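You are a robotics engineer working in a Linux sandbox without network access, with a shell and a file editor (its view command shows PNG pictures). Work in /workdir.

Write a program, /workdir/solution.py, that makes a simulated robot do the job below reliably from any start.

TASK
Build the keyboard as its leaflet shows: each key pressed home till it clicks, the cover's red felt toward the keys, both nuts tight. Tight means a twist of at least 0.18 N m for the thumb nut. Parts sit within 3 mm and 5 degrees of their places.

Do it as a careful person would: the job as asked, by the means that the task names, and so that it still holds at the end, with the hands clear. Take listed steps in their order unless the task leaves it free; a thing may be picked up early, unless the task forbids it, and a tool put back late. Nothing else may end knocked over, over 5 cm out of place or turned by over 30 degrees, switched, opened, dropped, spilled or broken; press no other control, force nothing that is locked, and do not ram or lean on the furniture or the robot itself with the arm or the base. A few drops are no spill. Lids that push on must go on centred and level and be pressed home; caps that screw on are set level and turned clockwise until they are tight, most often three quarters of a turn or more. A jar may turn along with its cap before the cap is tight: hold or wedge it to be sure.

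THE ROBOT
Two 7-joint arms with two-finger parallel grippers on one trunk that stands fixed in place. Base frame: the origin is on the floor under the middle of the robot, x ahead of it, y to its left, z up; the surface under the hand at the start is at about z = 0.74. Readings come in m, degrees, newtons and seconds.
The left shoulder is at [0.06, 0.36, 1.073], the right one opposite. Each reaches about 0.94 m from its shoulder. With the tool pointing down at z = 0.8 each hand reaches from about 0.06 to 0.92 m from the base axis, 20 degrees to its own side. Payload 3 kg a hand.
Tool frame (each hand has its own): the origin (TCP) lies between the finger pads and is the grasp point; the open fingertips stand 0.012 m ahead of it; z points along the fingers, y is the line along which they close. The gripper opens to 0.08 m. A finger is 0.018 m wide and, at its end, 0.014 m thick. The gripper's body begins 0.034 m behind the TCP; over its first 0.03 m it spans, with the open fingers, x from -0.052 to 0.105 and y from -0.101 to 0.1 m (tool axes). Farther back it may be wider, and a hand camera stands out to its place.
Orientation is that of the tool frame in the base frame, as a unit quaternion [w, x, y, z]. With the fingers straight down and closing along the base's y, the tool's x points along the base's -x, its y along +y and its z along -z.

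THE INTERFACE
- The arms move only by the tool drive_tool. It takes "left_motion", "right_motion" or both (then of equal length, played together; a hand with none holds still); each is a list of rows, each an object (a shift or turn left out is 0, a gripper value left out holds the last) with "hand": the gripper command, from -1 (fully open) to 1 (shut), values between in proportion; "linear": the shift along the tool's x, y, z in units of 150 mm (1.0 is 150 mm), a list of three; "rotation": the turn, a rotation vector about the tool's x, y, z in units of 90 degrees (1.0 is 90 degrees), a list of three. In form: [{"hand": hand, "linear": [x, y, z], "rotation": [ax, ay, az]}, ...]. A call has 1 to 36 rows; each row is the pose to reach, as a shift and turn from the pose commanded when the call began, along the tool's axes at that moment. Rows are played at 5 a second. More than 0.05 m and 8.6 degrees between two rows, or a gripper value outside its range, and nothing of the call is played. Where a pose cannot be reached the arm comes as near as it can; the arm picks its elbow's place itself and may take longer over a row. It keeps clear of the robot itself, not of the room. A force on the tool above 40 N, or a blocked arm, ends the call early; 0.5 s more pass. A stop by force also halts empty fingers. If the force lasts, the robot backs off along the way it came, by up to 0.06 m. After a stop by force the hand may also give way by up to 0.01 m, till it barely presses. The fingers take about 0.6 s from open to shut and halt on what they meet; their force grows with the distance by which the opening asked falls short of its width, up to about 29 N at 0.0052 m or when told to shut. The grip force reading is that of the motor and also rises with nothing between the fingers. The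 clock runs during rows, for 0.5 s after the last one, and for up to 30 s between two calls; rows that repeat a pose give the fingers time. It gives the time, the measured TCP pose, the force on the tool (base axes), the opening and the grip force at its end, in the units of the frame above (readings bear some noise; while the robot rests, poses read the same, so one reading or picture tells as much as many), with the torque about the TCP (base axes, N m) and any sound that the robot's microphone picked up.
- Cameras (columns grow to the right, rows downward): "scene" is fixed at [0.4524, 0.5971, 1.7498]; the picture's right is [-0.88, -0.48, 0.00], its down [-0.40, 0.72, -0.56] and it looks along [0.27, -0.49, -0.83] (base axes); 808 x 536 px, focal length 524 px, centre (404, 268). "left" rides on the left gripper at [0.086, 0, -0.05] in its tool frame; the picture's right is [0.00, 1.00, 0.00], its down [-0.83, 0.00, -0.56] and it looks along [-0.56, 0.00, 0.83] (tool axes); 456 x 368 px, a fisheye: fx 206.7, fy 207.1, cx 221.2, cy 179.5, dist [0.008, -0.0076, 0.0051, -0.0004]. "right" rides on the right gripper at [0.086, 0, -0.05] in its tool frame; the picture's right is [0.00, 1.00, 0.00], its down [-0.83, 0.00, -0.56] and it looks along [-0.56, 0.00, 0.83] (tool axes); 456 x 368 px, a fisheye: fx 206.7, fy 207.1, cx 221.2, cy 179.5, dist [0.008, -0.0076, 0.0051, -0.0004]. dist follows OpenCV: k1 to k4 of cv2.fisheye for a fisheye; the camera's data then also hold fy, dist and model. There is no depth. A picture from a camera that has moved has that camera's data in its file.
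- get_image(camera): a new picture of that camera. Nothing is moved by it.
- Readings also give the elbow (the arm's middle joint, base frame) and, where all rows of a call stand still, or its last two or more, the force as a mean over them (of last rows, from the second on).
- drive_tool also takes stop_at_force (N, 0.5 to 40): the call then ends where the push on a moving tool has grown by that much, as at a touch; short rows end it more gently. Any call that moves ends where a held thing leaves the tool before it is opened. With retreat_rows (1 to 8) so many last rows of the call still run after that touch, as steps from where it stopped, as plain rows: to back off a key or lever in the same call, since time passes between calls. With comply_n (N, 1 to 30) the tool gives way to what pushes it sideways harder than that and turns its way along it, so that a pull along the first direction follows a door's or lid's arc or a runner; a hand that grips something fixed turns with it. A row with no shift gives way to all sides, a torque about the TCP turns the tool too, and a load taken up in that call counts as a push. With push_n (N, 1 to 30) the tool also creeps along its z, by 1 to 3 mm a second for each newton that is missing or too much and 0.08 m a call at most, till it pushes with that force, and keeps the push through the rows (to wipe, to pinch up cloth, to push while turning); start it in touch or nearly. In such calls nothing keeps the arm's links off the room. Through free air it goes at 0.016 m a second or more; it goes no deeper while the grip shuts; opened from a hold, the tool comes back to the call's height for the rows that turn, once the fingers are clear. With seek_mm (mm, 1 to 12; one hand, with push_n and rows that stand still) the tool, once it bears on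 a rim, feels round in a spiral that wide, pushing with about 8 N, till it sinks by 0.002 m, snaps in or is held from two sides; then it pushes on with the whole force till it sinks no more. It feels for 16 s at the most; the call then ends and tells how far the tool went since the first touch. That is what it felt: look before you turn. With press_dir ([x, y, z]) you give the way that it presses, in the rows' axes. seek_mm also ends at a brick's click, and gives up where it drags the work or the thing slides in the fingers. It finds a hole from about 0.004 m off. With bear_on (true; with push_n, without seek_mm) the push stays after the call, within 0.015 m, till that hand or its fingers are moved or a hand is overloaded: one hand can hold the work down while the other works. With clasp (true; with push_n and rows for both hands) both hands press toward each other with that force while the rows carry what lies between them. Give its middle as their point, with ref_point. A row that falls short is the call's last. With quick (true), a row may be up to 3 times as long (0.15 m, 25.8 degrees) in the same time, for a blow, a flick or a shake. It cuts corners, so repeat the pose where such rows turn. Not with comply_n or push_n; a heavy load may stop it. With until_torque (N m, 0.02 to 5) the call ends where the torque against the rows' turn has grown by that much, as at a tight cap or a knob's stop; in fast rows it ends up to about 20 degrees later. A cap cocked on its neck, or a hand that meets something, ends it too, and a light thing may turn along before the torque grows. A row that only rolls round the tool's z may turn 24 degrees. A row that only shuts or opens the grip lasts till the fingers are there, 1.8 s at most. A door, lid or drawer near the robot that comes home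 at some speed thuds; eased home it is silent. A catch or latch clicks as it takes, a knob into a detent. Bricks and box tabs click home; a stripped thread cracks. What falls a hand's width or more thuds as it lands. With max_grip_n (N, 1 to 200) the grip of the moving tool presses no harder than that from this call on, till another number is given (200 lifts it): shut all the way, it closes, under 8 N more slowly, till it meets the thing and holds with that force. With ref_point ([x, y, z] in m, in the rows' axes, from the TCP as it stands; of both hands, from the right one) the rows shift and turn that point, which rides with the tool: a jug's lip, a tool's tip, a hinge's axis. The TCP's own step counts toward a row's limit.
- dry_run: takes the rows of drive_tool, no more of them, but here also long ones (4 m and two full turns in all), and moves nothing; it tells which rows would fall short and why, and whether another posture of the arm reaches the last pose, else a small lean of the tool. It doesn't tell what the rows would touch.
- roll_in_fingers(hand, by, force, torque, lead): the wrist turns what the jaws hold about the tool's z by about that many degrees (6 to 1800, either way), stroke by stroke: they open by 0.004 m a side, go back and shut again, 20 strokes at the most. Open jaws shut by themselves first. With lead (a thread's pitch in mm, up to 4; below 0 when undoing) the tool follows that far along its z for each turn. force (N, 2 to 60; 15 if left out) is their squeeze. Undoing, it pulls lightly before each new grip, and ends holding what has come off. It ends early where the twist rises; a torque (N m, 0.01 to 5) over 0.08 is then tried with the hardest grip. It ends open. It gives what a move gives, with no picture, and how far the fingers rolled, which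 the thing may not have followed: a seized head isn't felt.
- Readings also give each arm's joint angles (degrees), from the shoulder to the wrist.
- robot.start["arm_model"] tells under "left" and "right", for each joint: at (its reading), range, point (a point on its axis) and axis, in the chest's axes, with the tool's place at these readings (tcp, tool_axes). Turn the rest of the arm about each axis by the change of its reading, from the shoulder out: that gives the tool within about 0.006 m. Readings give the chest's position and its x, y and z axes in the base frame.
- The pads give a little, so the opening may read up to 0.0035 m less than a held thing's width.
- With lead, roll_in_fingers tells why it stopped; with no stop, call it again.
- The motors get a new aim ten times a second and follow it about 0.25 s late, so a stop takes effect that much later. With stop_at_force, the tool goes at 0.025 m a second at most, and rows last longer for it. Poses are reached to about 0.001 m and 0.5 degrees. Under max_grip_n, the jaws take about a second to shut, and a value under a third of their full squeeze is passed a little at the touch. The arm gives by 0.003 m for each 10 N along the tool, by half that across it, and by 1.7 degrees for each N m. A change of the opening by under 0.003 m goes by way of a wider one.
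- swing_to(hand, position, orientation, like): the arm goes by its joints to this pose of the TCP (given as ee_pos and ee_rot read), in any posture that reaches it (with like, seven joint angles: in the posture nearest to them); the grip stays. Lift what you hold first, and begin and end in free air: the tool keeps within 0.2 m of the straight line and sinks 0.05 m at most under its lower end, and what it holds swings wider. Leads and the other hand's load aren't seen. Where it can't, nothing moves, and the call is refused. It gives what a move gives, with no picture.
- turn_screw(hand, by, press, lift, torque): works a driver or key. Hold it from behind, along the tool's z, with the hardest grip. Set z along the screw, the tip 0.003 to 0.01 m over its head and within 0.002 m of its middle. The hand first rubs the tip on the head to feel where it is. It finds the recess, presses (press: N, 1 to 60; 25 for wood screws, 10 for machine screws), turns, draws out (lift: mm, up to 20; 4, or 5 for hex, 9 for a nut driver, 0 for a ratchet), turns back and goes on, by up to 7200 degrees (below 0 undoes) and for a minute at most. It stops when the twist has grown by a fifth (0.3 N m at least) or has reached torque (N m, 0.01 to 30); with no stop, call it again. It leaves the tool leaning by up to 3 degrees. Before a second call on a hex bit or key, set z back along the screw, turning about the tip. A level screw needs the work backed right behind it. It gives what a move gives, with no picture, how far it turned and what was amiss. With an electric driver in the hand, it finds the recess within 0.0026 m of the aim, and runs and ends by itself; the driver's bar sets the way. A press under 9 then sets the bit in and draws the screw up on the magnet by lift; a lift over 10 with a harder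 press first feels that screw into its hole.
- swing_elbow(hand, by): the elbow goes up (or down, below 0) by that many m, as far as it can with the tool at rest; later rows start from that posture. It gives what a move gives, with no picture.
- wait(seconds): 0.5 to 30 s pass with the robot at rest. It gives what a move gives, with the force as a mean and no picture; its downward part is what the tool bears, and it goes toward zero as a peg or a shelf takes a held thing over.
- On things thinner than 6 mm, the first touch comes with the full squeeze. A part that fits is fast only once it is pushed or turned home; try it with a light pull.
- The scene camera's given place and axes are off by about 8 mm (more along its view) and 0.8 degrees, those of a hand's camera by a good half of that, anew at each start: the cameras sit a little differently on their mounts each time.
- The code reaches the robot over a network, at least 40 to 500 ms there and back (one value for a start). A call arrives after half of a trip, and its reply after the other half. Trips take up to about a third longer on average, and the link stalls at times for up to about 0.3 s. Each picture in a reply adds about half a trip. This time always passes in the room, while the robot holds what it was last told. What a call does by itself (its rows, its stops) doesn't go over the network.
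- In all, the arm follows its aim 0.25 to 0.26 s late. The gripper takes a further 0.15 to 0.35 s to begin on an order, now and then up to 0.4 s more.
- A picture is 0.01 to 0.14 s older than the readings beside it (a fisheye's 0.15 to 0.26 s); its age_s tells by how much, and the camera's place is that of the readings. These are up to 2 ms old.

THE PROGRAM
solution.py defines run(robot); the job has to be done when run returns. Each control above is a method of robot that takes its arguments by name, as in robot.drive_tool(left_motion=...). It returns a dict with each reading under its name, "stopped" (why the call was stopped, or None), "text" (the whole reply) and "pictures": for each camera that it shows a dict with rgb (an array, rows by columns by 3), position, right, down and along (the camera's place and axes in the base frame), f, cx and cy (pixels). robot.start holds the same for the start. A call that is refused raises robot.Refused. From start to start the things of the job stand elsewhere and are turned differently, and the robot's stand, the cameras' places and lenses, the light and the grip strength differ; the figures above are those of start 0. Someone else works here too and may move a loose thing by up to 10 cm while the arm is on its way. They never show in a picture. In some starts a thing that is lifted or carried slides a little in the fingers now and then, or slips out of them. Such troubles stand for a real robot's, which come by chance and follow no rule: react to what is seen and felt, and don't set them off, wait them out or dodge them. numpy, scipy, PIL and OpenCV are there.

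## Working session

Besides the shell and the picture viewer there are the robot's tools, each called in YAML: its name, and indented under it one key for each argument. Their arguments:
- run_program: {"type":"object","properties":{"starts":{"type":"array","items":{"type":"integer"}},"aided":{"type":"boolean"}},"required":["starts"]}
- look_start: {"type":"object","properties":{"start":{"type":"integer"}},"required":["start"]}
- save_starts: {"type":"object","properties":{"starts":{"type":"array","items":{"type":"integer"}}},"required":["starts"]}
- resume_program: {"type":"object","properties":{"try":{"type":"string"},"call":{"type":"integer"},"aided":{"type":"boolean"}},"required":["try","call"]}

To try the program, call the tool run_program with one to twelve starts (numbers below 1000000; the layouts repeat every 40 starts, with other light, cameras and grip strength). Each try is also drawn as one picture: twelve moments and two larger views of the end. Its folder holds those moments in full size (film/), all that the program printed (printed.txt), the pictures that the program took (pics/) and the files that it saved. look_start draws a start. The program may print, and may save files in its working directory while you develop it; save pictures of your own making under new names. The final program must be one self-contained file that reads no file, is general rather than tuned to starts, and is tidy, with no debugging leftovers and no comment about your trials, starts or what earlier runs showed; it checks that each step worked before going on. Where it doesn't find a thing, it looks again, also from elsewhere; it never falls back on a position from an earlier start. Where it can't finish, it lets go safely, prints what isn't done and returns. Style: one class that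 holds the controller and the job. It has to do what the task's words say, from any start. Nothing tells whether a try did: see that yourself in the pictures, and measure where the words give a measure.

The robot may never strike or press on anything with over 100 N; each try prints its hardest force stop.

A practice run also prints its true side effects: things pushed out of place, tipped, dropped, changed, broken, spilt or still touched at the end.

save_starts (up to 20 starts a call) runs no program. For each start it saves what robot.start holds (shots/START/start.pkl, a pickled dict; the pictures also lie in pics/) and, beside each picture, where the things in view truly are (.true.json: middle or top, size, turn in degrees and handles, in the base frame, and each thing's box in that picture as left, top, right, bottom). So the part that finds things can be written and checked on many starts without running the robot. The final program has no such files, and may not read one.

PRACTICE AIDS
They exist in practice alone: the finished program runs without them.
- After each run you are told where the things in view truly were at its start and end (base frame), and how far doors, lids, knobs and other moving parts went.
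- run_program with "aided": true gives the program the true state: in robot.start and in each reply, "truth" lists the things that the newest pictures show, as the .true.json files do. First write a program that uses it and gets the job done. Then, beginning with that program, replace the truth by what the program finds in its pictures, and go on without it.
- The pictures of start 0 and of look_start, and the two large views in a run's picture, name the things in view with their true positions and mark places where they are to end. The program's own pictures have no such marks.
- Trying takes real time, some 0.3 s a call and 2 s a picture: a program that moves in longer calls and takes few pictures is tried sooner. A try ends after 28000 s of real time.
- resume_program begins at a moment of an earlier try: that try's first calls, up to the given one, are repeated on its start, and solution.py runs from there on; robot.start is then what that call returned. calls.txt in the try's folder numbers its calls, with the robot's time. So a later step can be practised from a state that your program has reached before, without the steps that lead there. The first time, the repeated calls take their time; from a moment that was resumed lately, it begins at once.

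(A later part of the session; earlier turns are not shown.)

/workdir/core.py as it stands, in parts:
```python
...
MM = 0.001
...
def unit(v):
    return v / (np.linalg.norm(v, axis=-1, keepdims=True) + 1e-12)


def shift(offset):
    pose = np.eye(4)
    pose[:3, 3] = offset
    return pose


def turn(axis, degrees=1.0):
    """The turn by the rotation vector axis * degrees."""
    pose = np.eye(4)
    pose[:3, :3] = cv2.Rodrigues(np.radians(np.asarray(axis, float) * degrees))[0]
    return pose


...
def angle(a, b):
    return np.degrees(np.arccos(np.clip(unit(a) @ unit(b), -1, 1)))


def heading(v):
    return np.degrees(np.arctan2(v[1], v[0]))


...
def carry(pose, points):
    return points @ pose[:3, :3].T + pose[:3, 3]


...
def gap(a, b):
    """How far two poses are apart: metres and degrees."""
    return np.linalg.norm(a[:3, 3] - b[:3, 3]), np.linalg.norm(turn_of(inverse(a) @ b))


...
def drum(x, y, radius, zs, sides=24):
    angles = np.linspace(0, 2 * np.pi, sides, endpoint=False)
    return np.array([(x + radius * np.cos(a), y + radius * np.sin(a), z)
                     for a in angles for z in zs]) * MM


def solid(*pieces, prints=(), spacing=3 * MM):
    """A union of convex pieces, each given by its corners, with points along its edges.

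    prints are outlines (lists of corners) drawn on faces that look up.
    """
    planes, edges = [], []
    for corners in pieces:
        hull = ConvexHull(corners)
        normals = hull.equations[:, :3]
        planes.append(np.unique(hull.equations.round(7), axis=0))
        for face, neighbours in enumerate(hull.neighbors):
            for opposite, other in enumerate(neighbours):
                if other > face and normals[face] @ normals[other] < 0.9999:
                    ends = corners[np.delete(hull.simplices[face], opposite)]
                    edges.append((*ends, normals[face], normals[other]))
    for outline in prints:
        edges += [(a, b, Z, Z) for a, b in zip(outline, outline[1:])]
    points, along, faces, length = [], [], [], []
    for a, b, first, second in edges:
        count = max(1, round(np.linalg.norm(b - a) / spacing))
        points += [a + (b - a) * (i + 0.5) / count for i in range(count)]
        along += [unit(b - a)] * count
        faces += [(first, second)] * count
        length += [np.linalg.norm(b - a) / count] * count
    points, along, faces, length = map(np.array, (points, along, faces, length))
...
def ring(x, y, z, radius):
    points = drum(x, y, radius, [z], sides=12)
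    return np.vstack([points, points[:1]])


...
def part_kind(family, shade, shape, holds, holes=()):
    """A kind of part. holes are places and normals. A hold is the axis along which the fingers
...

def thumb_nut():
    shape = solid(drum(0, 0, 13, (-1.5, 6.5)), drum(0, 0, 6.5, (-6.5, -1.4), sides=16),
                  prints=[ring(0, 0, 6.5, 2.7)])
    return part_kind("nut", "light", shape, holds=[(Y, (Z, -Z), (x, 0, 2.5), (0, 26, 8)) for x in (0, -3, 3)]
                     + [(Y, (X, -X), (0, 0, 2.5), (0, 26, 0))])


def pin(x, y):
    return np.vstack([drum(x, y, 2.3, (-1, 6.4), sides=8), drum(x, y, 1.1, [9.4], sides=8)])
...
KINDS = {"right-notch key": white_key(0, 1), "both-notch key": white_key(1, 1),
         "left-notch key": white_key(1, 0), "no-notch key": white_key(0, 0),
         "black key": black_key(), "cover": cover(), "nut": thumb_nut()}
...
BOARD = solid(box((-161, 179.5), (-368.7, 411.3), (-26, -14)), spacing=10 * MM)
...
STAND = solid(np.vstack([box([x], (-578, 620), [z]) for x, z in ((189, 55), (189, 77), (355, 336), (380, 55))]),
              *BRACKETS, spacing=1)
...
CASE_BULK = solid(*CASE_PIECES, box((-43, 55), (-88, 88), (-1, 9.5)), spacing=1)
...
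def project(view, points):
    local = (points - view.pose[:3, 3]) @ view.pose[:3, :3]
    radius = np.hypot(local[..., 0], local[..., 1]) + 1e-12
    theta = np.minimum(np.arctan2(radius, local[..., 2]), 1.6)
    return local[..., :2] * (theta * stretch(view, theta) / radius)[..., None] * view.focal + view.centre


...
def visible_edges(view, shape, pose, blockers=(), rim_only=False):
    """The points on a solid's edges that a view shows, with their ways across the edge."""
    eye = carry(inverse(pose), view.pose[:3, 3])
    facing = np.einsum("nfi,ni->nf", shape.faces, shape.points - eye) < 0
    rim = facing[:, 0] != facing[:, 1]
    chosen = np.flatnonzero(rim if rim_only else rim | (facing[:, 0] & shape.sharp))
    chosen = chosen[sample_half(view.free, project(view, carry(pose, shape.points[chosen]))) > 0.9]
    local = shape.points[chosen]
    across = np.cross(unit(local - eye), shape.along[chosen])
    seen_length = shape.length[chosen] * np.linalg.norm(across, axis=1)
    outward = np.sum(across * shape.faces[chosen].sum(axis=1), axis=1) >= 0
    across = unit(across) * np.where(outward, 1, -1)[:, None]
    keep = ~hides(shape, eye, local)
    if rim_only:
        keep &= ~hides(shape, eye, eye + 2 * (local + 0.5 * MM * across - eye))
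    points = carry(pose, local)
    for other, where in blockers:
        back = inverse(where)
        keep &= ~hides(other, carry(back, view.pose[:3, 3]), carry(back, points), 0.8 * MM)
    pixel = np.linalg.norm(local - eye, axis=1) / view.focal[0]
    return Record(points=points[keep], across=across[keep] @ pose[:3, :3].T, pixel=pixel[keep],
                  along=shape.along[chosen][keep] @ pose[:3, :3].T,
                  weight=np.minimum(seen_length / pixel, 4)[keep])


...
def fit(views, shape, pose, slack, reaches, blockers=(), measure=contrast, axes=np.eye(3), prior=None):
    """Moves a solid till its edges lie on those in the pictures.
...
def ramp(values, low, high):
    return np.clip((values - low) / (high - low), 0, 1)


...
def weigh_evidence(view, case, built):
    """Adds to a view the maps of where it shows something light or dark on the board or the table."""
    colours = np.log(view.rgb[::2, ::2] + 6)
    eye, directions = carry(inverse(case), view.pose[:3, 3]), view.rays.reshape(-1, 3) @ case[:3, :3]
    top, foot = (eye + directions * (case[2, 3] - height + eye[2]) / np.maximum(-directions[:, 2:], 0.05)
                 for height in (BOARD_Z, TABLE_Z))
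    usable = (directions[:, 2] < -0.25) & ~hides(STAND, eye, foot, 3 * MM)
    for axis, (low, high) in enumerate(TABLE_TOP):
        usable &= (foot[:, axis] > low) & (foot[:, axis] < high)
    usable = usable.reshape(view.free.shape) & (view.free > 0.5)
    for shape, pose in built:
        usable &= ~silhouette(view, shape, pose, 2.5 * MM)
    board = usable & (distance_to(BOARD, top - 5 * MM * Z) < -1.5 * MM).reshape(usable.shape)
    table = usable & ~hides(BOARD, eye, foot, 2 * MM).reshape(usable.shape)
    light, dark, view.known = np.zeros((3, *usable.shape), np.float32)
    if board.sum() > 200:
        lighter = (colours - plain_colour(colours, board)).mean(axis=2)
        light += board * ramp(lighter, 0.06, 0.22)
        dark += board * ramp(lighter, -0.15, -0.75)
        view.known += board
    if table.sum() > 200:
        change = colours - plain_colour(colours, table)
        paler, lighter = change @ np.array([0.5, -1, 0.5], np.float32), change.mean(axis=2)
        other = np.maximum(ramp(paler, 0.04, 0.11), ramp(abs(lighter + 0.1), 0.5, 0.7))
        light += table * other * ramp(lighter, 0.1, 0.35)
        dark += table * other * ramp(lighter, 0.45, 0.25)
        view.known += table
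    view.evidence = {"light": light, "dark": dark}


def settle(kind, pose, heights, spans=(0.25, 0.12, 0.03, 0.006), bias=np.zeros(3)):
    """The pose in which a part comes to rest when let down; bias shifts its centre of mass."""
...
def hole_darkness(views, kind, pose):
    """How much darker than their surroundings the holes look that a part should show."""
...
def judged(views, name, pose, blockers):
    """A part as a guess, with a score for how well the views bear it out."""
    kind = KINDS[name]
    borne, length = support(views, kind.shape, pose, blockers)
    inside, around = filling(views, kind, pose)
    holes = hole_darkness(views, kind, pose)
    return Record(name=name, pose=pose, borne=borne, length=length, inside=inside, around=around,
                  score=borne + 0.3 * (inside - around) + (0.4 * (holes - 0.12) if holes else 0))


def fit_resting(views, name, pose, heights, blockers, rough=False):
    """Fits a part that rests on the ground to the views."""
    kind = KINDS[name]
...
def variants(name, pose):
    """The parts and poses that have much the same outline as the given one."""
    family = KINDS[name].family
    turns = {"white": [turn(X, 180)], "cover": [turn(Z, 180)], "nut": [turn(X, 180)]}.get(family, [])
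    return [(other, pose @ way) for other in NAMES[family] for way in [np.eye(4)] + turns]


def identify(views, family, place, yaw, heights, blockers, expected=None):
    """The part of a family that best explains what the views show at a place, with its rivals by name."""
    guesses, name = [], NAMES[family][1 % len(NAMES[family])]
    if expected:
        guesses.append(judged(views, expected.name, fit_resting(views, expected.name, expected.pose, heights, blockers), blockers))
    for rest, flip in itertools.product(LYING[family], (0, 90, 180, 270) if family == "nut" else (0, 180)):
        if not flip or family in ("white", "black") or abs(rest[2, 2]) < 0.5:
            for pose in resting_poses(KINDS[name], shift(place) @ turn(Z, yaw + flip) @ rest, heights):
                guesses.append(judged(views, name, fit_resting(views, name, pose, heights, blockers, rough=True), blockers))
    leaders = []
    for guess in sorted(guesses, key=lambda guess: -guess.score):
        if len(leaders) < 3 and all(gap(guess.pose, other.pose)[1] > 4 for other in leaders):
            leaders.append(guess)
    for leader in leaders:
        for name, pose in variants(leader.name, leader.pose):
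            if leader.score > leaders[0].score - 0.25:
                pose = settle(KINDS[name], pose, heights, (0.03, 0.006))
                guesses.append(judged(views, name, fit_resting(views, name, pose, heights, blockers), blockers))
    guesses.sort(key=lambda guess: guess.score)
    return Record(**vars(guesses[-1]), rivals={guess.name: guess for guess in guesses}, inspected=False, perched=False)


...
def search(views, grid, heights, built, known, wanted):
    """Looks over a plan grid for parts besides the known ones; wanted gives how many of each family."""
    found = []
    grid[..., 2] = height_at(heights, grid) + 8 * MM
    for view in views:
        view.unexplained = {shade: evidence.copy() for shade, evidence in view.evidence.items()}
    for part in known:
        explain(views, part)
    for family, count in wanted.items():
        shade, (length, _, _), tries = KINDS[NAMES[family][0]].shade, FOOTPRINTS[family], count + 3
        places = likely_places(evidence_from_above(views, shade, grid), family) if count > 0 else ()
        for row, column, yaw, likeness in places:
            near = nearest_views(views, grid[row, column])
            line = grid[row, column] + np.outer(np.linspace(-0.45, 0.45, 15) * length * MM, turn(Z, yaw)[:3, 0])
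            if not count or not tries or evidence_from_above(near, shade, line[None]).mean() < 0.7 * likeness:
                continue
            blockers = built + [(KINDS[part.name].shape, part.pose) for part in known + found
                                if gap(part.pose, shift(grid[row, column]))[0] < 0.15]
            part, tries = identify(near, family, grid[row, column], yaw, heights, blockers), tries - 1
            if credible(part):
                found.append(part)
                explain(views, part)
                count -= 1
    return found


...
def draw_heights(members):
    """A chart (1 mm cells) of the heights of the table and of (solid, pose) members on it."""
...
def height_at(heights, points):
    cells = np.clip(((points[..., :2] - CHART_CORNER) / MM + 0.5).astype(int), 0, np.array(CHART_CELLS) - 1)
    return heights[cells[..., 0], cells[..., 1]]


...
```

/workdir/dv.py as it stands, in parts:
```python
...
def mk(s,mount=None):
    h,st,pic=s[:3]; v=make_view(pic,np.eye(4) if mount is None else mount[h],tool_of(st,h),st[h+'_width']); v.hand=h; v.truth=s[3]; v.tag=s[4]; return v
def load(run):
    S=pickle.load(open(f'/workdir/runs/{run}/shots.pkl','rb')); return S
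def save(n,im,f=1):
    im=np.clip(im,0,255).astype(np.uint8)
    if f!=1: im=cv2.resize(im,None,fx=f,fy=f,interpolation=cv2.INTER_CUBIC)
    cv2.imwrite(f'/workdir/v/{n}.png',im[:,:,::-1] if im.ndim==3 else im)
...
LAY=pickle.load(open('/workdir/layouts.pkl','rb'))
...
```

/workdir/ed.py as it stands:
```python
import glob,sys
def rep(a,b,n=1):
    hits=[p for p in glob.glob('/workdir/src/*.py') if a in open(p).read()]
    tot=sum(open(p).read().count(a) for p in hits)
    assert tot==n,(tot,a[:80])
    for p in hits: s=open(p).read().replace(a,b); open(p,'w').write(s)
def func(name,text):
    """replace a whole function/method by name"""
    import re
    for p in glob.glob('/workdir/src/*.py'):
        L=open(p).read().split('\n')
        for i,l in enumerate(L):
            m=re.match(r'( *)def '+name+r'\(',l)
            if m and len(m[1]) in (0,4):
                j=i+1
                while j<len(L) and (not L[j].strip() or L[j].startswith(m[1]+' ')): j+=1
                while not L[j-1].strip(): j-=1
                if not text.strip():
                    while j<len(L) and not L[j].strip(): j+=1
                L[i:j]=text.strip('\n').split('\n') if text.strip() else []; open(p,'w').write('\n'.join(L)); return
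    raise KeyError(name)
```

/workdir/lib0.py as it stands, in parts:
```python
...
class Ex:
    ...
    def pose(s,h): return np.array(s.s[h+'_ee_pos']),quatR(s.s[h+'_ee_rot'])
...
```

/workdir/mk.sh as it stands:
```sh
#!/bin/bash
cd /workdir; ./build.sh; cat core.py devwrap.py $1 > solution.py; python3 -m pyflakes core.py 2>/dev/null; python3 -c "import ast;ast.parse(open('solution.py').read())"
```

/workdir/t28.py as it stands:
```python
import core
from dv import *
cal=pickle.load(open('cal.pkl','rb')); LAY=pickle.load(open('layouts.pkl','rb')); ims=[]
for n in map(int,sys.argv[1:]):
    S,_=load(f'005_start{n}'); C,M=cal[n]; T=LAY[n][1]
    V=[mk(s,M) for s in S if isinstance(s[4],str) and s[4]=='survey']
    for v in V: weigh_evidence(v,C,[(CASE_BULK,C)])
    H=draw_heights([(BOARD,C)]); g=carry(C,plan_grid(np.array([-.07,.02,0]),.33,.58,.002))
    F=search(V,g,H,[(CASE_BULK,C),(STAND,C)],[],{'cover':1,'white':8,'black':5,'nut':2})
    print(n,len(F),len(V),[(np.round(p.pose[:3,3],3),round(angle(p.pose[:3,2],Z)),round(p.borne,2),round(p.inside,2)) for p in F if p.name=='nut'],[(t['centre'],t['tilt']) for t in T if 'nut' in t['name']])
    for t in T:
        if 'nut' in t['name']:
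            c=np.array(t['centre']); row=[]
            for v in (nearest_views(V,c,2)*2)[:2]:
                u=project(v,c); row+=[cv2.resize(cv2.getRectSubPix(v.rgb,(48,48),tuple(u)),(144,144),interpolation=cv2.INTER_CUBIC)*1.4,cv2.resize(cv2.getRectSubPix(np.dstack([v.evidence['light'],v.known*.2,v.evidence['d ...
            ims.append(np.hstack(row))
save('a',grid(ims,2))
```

View /workdir/v/a.png

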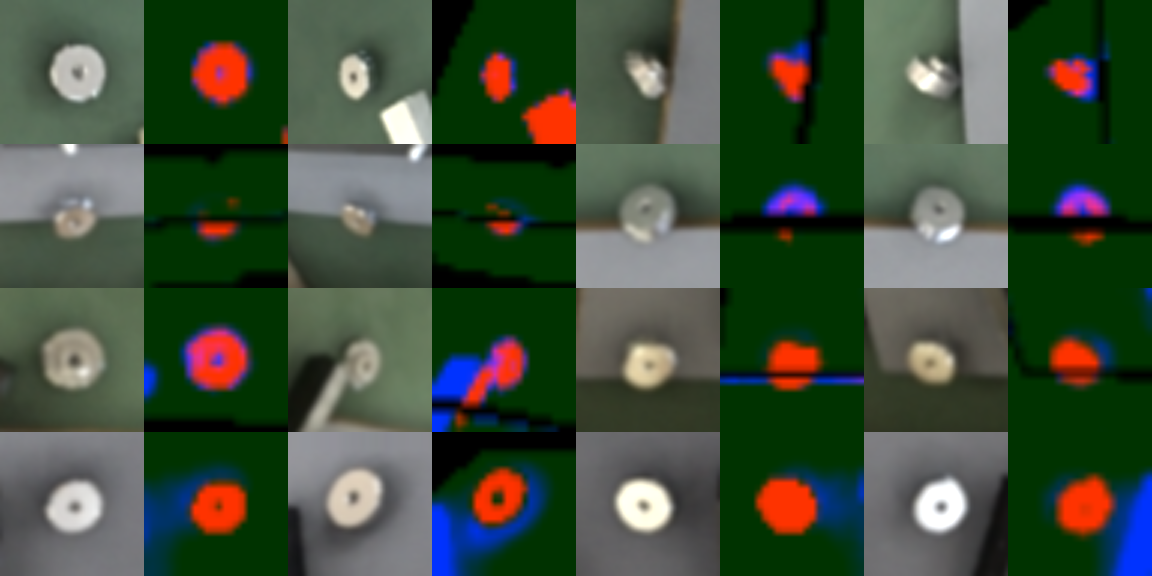

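```bash
cd /workdir; export OMP_NUM_THREADS=1 OPENBLAS_NUM_THREADS=1; python3 - <<'E'
from ed import *
rep('''    light, dark, view.known = np.zeros((3, *usable.shape), np.float32)
''','''    light, dark, shiny, view.known = np.zeros((4, *usable.shape), np.float32)
''')
rep('''        view.known += board
''','''        shiny += board * ramp(cv2.morphologyEx(lighter, cv2.MORPH_BLACKHAT, np.ones((3, 3)))
                              + cv2.morphologyEx(lighter, cv2.MORPH_TOPHAT, np.ones((7, 7))), 0.05, 0.15)
        view.known += board
''')
rep('''        view.known += table
    view.evidence = {"light": light, "dark": dark}''','''        shiny += table * other
        view.known += table
    shiny = cv2.morphologyEx(np.maximum(light, shiny), cv2.MORPH_CLOSE, np.ones((5, 5))) * view.known
    view.evidence = {"light": light, "dark": dark, "shiny": shiny}''')
rep('''part_kind("nut", "light",''','''part_kind("nut", "shiny",''')
rep('''where it shows something light or dark on the board or the table."""''','''where it shows something light, dark or shiny on the board or the table."""''')
s=open('t28.py').read().replace("v.evidence['light']","v.evidence['shiny']").replace("v.evidence['dark']","v.known*0")
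s=s.replace("            ims.append(np.hstack(row))","""            W=[mk(s,M) for s in S if not isinstance(s[4],str) and np.linalg.norm(np.array(s[4][1]['centre'])-c)<.003]
            for v in W: weigh_evidence(v,C,[(CASE_BULK,C)])
            if W:
                p=identify(W,'nut',c+[.003,-.002,0],0,H,[(CASE_BULK,C),(STAND,C)]); print('   insp',len(W),np.round((p.pose[:3,3]-c)*1000,1),round(angle(p.pose[:3,2],Z)),t['tilt'],'b %.2f in %.2f ar %.2f'%(p.borne,p.inside,p.around))
            ims.append(np.hstack(row))""").replace("round(p.borne,2),round(p.inside,2)","'%.2f %.2f'%(p.borne,p.inside)").replace("np.round(p.pose[:3,3],3)","str((p.pose[:3,3]*1000).round())")
open('t28.py','w').write(s)
E
./mk.sh; python3 t28.py 13 28 4 2 18 35
```

```text
13 16 8 [('[ 436. -129.  746.]', 0, '0.74 0.90'), ('[ 560. -405.  753.]', 90, '0.47 0.85')] [([0.436, -0.13, 0.746], 0), ([0.56, -0.402, 0.752], 90)]
   insp 2 [-0.6 -1.8  1. ] 90 90 b 0.40 in 0.90 ar 0.12
28 16 8 [('[ 542. -324.  749.]', 25, '0.71 0.96'), ('[557. 238. 758.]', 180, '0.38 0.78')] [([0.88, -0.106, 0.758], 0), ([0.542, -0.325, 0.752], 59)]
   insp 2 [-0.7  0.7 -2.2] 22 59 b 0.61 in 0.60 ar 0.04
4 16 8 [('[ 464. -197.  746.]', 0, '0.62 0.94'), ('[507. -52. 764.]', 66, '0.32 0.88')] [([0.465, -0.197, 0.746], 180), ([0.822, -0.351, 0.758], 0)]
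   insp 2 [-1.4  0.7  0.5] 0 180 b 0.73 in 0.97 ar 0.00
2 16 8 [('[ 735. -322.  758.]', 0, '0.70 0.99'), ('[ 541. -385.  758.]', 0, '0.72 1.00')] [([0.543, -0.385, 0.758], 0), ([0.737, -0.322, 0.758], 0)]
   insp 2 [-1.7  0.1  0.4] 0 0 b 0.70 in 0.98 ar 0.11
18 16 8 [('[ 550. -438.  746.]', 0, '0.76 0.93'), ('[ 541. -253.  758.]', 0, '0.72 0.99')] [([0.541, -0.254, 0.758], 0), ([0.55, -0.439, 0.746], 0)]
   insp 2 [0.2 1.  0.4] 0 0 b 0.68 in 0.98 ar 0.11
   insp 2 [-0.   1.3  0.4] 0 0 b 0.80 in 0.95 ar 0.00
35 16 8 [('[ 701. -213.  758.]', 0, '0.65 0.99'), ('[ 740. -154.  758.]', 0, '0.57 0.95')] [([0.702, -0.212, 0.758], 0), ([0.741, -0.153, 0.758], 0)]
   insp 2 [-1.  -0.2  0.4] 0 0 b 0.76 in 0.99 ar 0.12
```

View /workdir/v/a.png

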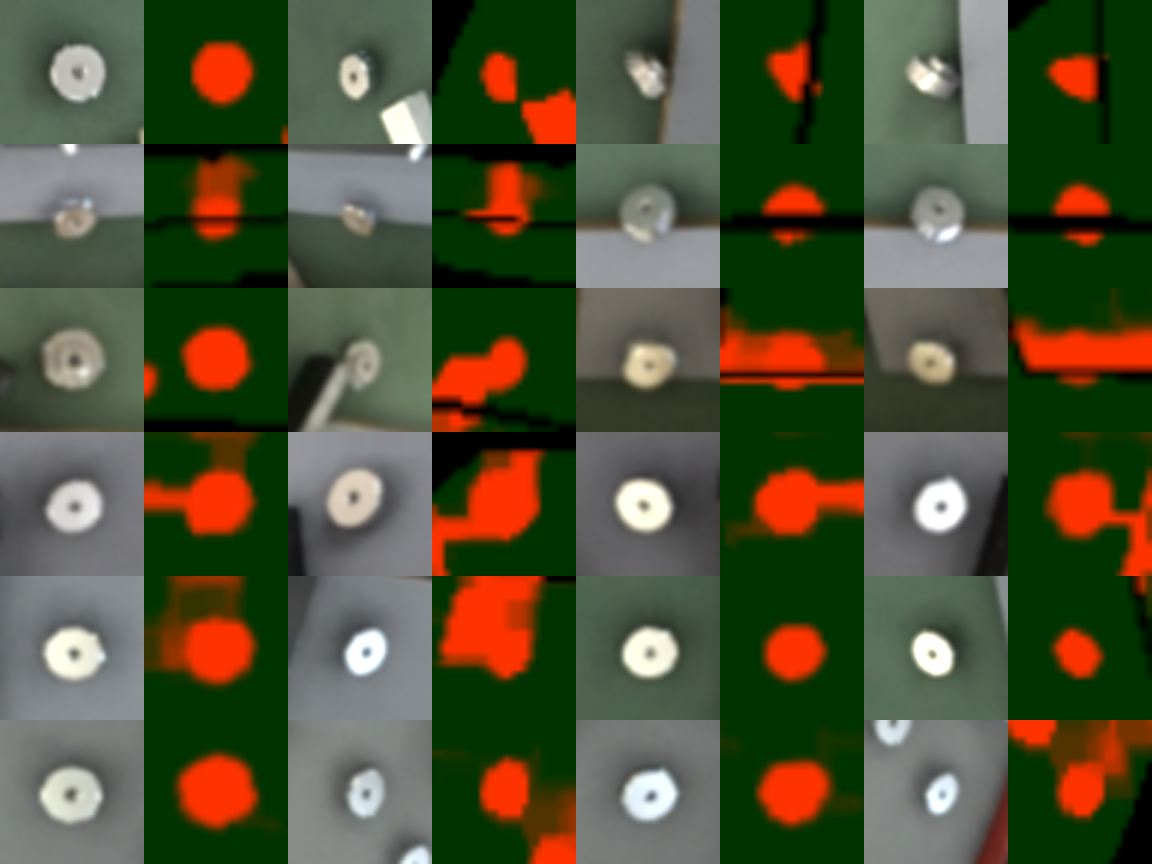

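```bash
cd /workdir; export OMP_NUM_THREADS=1 OPENBLAS_NUM_THREADS=1; python3 - <<'E'
from ed import *
rep('''        shiny += board * ramp(cv2.morphologyEx(lighter, cv2.MORPH_BLACKHAT, np.ones((3, 3)))
                              + cv2.morphologyEx(lighter, cv2.MORPH_TOPHAT, np.ones((7, 7))), 0.05, 0.15)
''','''        detail = abs(lighter - cv2.GaussianBlur(lighter, (0, 0), 1))
        shiny += ndimage.binary_erosion(board, iterations=3) * ramp(detail, 0.025, 0.06)
''')
rep('''cv2.MORPH_CLOSE, np.ones((5, 5)))''','''cv2.MORPH_CLOSE, np.ones((4, 4)))''')
rep('''np.ones((4, 4))) * view.known''','''cv2.getStructuringElement(cv2.MORPH_ELLIPSE, (5, 5))) * view.known''')
E
./mk.sh; cat > t29.py <<'E'
import core
from dv import *
cal=pickle.load(open('cal.pkl','rb')); LAY=pickle.load(open('layouts.pkl','rb')); ims=[]
for n in (4,28,13,2):
    S,_=load(f'005_start{n}'); C,M=cal[n]; T=LAY[n][1]; H=draw_heights([(BOARD,C)])
    for t in T:
        c=np.array(t['centre']); W=[mk(s,M) for s in S if not isinstance(s[4],str) and np.linalg.norm(np.array(s[4][1]['centre'])-c)<.003]
        if 'nut' in t['name'] and W:
            for v in W: weigh_evidence(v,C,[(CASE_BULK,C)])
            p=identify(W,'nut',c+[.003,-.002,0],0,H,[(CASE_BULK,C),(STAND,C)]); row=[]
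            print(n,np.round((p.pose[:3,3]-c)*1000,1),round(angle(p.pose[:3,2],Z)),t['tilt'],'b %.2f in %.2f ar %.2f'%(p.borne,p.inside,p.around),[np.round(v.pose[:3,3]-c,3) for v in W])
            for v in W:
                u=project(v,c); im=np.clip(cv2.resize(cv2.getRectSubPix(v.rgb,(56,56),tuple(u)),(280,280),interpolation=cv2.INTER_CUBIC)*1.5,0,255).astype(np.uint8); row.append(im.copy())
                for q in (project(v,visible_edges(v,KINDS['nut'].shape,p.pose).points)-u)*5+139.5: cv2.circle(im,tuple(q.round().astype(int)),2,(255,0,0),-1)
                row.append(im)
            ims.append(np.hstack(row))
save('a',np.vstack(ims))
E
python3 t28.py 13 28 4 2 18 35 | grep -v insp | cut -c1-110; python3 t29.py
```

```text
13 16 8 [('[ 436. -129.  746.]', 0, '0.74 0.90'), ('[ 560. -405.  753.]', 90, '0.48 0.84')] [([0.436, -0.13, 0
28 16 8 [('[ 542. -324.  749.]', 28, '0.70 0.90'), ('[562. 294. 765.]', 90, '0.35 0.42')] [([0.88, -0.106, 0.7
4 16 8 [('[ 464. -197.  746.]', 0, '0.62 0.95'), ('[ 821. -352.  758.]', 0, '0.70 0.99')] [([0.465, -0.197, 0.
2 16 8 [('[ 541. -385.  758.]', 0, '0.72 1.00'), ('[517. 189. 765.]', 90, '0.35 0.96')] [([0.543, -0.385, 0.75
18 16 8 [('[ 550. -438.  746.]', 0, '0.76 0.93'), ('[ 541. -253.  758.]', 0, '0.72 1.00')] [([0.541, -0.254, 0
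35 16 8 [('[ 701. -213.  758.]', 0, '0.64 0.99'), ('[ 740. -154.  758.]', 0, '0.59 0.95')] [([0.702, -0.212, 0
4 [-1.4  0.7  0.5] 0 180 b 0.73 in 0.97 ar 0.00 [array([-0.01,  0.01,  0.16]), array([-0.11, -0.06,  0.16])]
28 [-0.3  0.8 -3.1] 28 59 b 0.59 in 0.50 ar 0.05 [array([-0.12,  0.02,  0.15]), array([-0.01, -0.03,  0.15])]
13 [-0.6 -1.4  1. ] 90 90 b 0.41 in 0.90 ar 0.12 [array([-0.11, -0.03,  0.16]), array([-0.02,  0.04,  0.16])]
2 [-1.7  0.1  0.4] 0 0 b 0.70 in 1.00 ar 0.24 [array([-0.05,  0.05,  0.15]), array([-0.09, -0.04,  0.15])]
```

View /workdir/v/a.png

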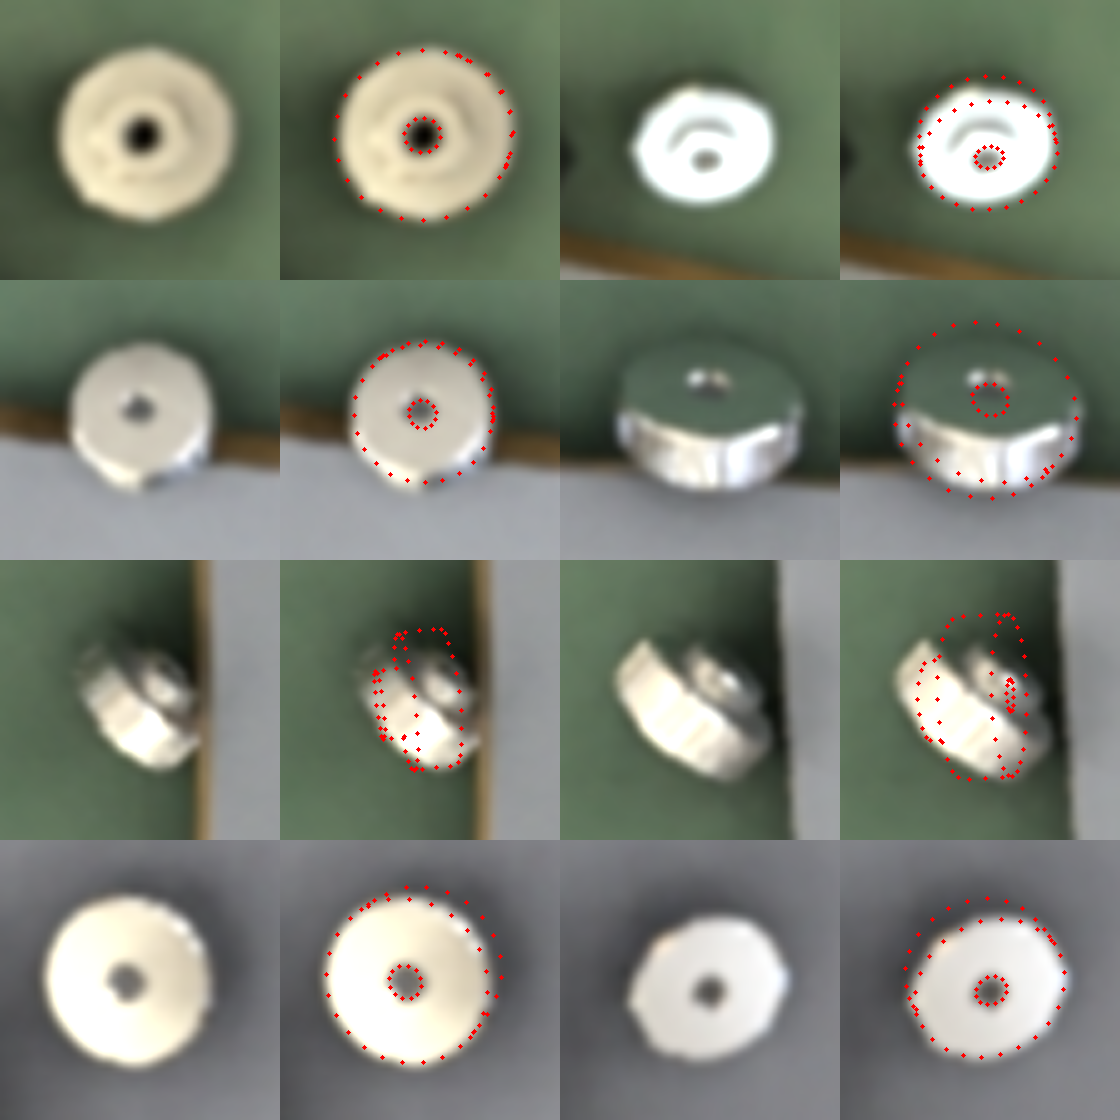

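```bash
cd /workdir; export OMP_NUM_THREADS=1 OPENBLAS_NUM_THREADS=1; python3 - <<'E'
from ed import *
func('thumb_nut','''
def thumb_nut():
    shape = solid(drum(0, 0, 12.4, (-1.5, 6.5)), drum(0, 0, 6.5, (-6.5, -1.4), sides=16),
                  prints=[ring(0, 0, z, 2.5) for z in (6.5, -6.5)])
    shape.mirrors = True
    return part_kind("nut", "shiny", shape, holds=[(Y, (Z, -Z), (x, 0, 2.5), (0, 25, 8)) for x in (0, -3, 3)]
                     + [(Y, (X, -X), (0, 0, 2.5), (0, 25, 0))], holes=[((0, 0, 6.5), Z), ((0, 0, -6.5), -Z)])
''')
rep('''        edges += [(a, b, Z, Z) for a, b in zip(outline, outline[1:])]''','''        normal = Z if outline[0, 2] > -MM else -Z
        edges += [(a, b, normal, normal) for a, b in zip(outline, outline[1:])]''')
rep('''drawn on faces that look up.''','''drawn on level faces.''')
rep('''    pixel = np.linalg.norm(local - eye, axis=1) / view.focal[0]
''','''    if hasattr(shape, "mirrors"):
        # A polished face that mirrors the ground cannot be told from it.
        sight, faces = unit(local - eye)[:, None], shape.faces[chosen]
        mirrored = sight - 2 * np.sum(sight * faces, axis=2, keepdims=True) * faces
        seen_length *= np.where((facing[chosen] & (mirrored @ pose[2, :3] > 0)).any(axis=1), 1, 0.1)
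    pixel = np.linalg.norm(local - eye, axis=1) / view.focal[0]
''')
rep('''    leaders = []
    for guess in sorted(guesses''','''    if family == "nut" and expected:
        guesses += leaning_nuts(views, place, heights, blockers)
    leaders = []
    for guess in sorted(guesses''')
rep('''def identify(views''','''def leaning_nuts(views, place, heights, blockers):
    """Guesses for a nut that stands on its rim or leans on something."""
    shape, guesses = KINDS["nut"].shape, []
    for tilt, yaw in itertools.product((25, 55, 90, 125, 155), range(0, 360, 30)):
        pose = shift(place) @ turn(Z, yaw) @ turn(Y, tilt)
        pose[2, 3] += height_at(heights, place) - carry(pose, shape.corners)[:, 2].min()
        pose = fit(views, shape, pose, (6, 6, 3, 15, 15, 15), (8, 6, 4, 3, 2, 1.5))
        guesses.append(judged(views, "nut", pose, blockers))
        points = carry(pose, shape.points)
        guesses[-1].score -= 0.06 + ramp(abs((points[:, 2] - height_at(heights, points)).min()), MM, 15 * MM)
    return guesses


def identify(views''')
rep('''            if leader.score > leaders[0].score - 0.25:
''','''            if leader.score > leaders[0].score - 0.25 and family != "nut":
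''')
rep('''    turns = {"white": [turn(X, 180)], "cover": [turn(Z, 180)], "nut": [turn(X, 180)]}.get(family, [])''','''    turns = {"white": [turn(X, 180)], "cover": [turn(Z, 180)]}.get(family, [])''')
rep('''    for family, count in wanted.items():
        shade,''','''    for family, count in wanted.items():
        earlier = len(found)
        shade,''')
rep('''                count -= 1
    return found''','''                count -= part.borne > 0.5
        found[earlier:] = sorted(found[earlier:], key=lambda part: -part.score)[:wanted[family]]
    return found''')
s=open('t29.py').read().replace("[(CASE_BULK,C),(STAND,C)]); row","[(CASE_BULK,C),(STAND,C)],Record(name='nut',pose=shift(c))); row").replace("(4,28,13,2)","(4,28,13,2,18,35)").replace("np.vstack(ims)","np.vstack(ims[:3])").replace(",[np.round(v.pose[:3,3]-c,3) for v in W]",",'sc %.2f'%p.score")
open('t29.py','w').write(s)
E
./mk.sh; python3 t28.py 13 28 4 2 18 35 | grep -v insp | cut -c1-110; time python3 t29.py
```

```text
13 16 8 [('[ 436. -130.  746.]', 0, '0.86 0.93'), ('[ 559. -406.  752.]', 90, '0.57 0.85')] [([0.436, -0.13, 0
28 16 8 [('[ 539. -323.  753.]', 153, '0.43 0.93'), ('[557. 315. 758.]', 180, '0.39 0.39')] [([0.88, -0.106, 0
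4 16 8 [('[ 464. -197.  746.]', 0, '0.66 0.96'), ('[ 822. -352.  758.]', 0, '0.64 0.99')] [([0.465, -0.197, 0.
2 16 8 [('[ 542. -385.  758.]', 0, '0.85 1.00'), ('[ 736. -323.  758.]', 0, '0.77 1.00')] [([0.543, -0.385, 0.
18 16 8 [('[ 550. -438.  746.]', 0, '0.89 0.95'), ('[ 541. -253.  758.]', 0, '0.85 1.00')] [([0.541, -0.254, 0
35 16 8 [('[ 701. -212.  758.]', 0, '0.77 0.99'), ('[ 744. -149.  758.]', 180, '0.48 0.97')] [([0.702, -0.212,
4 [-1.4  0.8  0. ] 0 180 b 0.77 in 0.99 ar 0.02 sc 1.21
28 [ 0.8  0.4 -1.5] 57 59 b 0.73 in 0.58 ar 0.06 sc 0.75
13 [ 0.  -2.2 -0. ] 84 90 b 0.66 in 0.90 ar 0.11 sc 0.84
2 [-0.5 -0.2  0.9] 16 0 b 0.83 in 1.00 ar 0.33 sc 1.12
18 [0.2 1.  0. ] 0 0 b 0.85 in 1.00 ar 0.29 sc 1.22
18 [-0.   1.2  0.5] 0 0 b 0.88 in 0.95 ar 0.01 sc 1.32
35 [-0.8 -0.3  0. ] 0 0 b 0.75 in 0.99 ar 0.32 sc 1.10
real	0m27.114s
user	0m26.564s
sys	0m0.528s
```

View /workdir/v/a.png

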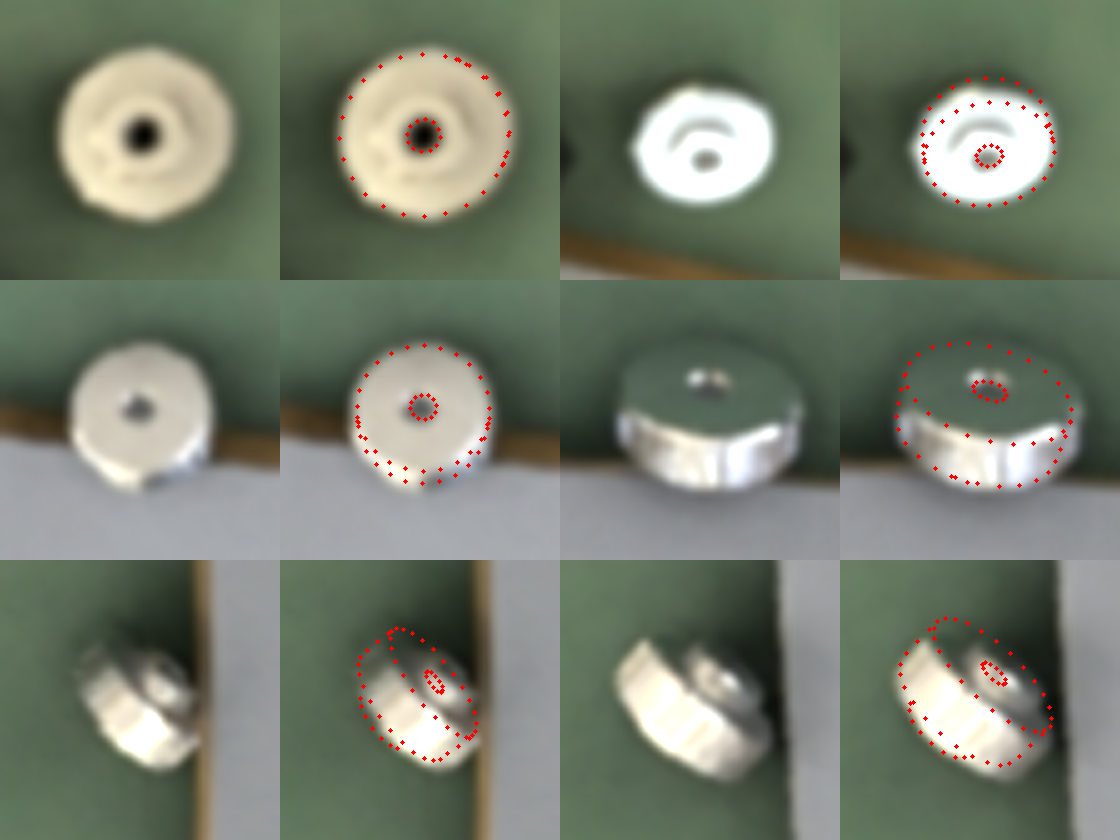

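```bash
cd /workdir; export OMP_NUM_THREADS=1 OPENBLAS_NUM_THREADS=1; python3 - <<'E'
from ed import *
rep('''    holes = hole_darkness(views, kind, pose)
    return Record(name=name, pose=pose, borne=borne, length=length, inside=inside, around=around,
                  score=borne + 0.3 * (inside - around) + (0.4 * (holes - 0.12) if holes else 0))''','''    holes = hole_darkness(views, kind, pose)
    score = borne + 0.3 * (inside - around) + (0.4 * (holes - 0.12) if holes else 0)
    if name == "nut":
        # A nut's hub shows only faintly, so here each edge counts that is borne out at all.
        outline = sum(0.1 * view.focal[0] / gap(view.pose, pose)[0] for view in views)
        score += (borne - 0.2) * (length / outline - 1)
    return Record(name=name, pose=pose, borne=borne, length=length, inside=inside, around=around, score=score)''')
rep('''        guesses[-1].score -= 0.06 + ramp(abs((points[:, 2] - height_at(heights, points)).min()), MM, 15 * MM)''','''        ground = height_at(heights, pose[:3, 3] + 1.2 * (points - pose[:3, 3]))
        can_stand = np.ptp(ground) > 2 * MM or abs(pose[2, 2]) < 0.2
        guesses[-1].score -= (0.08 if can_stand else 0.3) + ramp(abs((points[:, 2] - height_at(heights, points)).min()), MM, 15 * MM)''')
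E
./mk.sh; cat > t30.py <<'E'
import core
from dv import *
cal=pickle.load(open('cal.pkl','rb')); LAY=pickle.load(open('layouts.pkl','rb')); D=[]
for n in (4,28,13,2,18,35):
    S,_=load(f'005_start{n}'); C,M=cal[n]; T=LAY[n][1]; H=draw_heights([(BOARD,C)])
    for t in T:
        c=np.array(t['centre']); W=[mk(s,M) for s in S if not isinstance(s[4],str) and np.linalg.norm(np.array(s[4][1]['centre'])-c)<.003]
        if 'nut' in t['name'] and W:
            for v in W: weigh_evidence(v,C,[(CASE_BULK,C)])
            D.append((n,W,c,t['tilt'],H))
for R,th,hr in ((12.7,8,6.5),(12.7,9,6.5),(12.7,10,6.5),(13,9,6.5),(12.4,9,6.5),(12.7,9,5.5),(12.7,9,7.5)):
    sh=solid(drum(0,0,R,(6.5-th,6.5)),drum(0,0,hr,(-6.5,6.6-th),sides=16),prints=[ring(0,0,z,2.5) for z in (6.5,-6.5)]); sh.mirrors=True; KINDS['nut'].shape=sh; out=[]
    for n,W,c,tilt,H in D:
        if tilt%180==0:
            g=[judged(W,'nut',fit_resting(W,'nut',settle(KINDS['nut'],shift(c)@turn(X,a),H),H,[],True),[]) for a in (tilt,180-tilt)]; out.append('%d %.2f/%.2f'%(n,g[0].score,g[1].score))
        elif th==9 and hr==6.5 and R==12.7 or th!=9:
            g=max(leaning_nuts(W,c,H,[]),key=lambda g:g.score); out.append('%d %.2f t%.0f h%.0f'%(n,g.score,angle(g.pose[:3,2],Z),heading(g.pose[:3,2])))
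    print(R,th,hr,out)
E
python3 t30.py
```

```text
12.7 8 6.5 ['4 1.31/1.14', '28 0.65 t56 h178', '13 0.70 t88 h-52', '2 1.14/0.54', '18 1.20/0.47', '18 1.28/1.05', '35 1.14/0.43']
12.7 9 6.5 ['4 1.31/1.12', '28 0.65 t56 h-179', '13 0.72 t90 h-51', '2 1.15/0.65', '18 1.21/0.78', '18 1.28/1.10', '35 1.15/0.43']
12.7 10 6.5 ['4 1.32/1.13', '28 0.66 t55 h-178', '13 0.64 t94 h-55', '2 1.15/0.83', '18 1.21/1.00', '18 1.28/1.19', '35 1.15/0.43']
13 9 6.5 ['4 1.33/1.15', '2 1.20/0.55', '18 1.23/0.79', '18 1.29/1.12', '35 1.17/0.45']
12.4 9 6.5 ['4 1.27/1.16', '2 0.99/0.51', '18 1.10/0.57', '18 1.27/0.94', '35 1.01/0.44']
12.7 9 5.5 ['4 1.21/1.12', '2 1.15/0.73', '18 1.21/0.90', '18 1.28/1.10', '35 1.15/0.54']
12.7 9 7.5 ['4 1.23/1.12', '2 1.15/0.46', '18 1.21/0.42', '18 1.28/1.09', '35 1.13/0.47']
```

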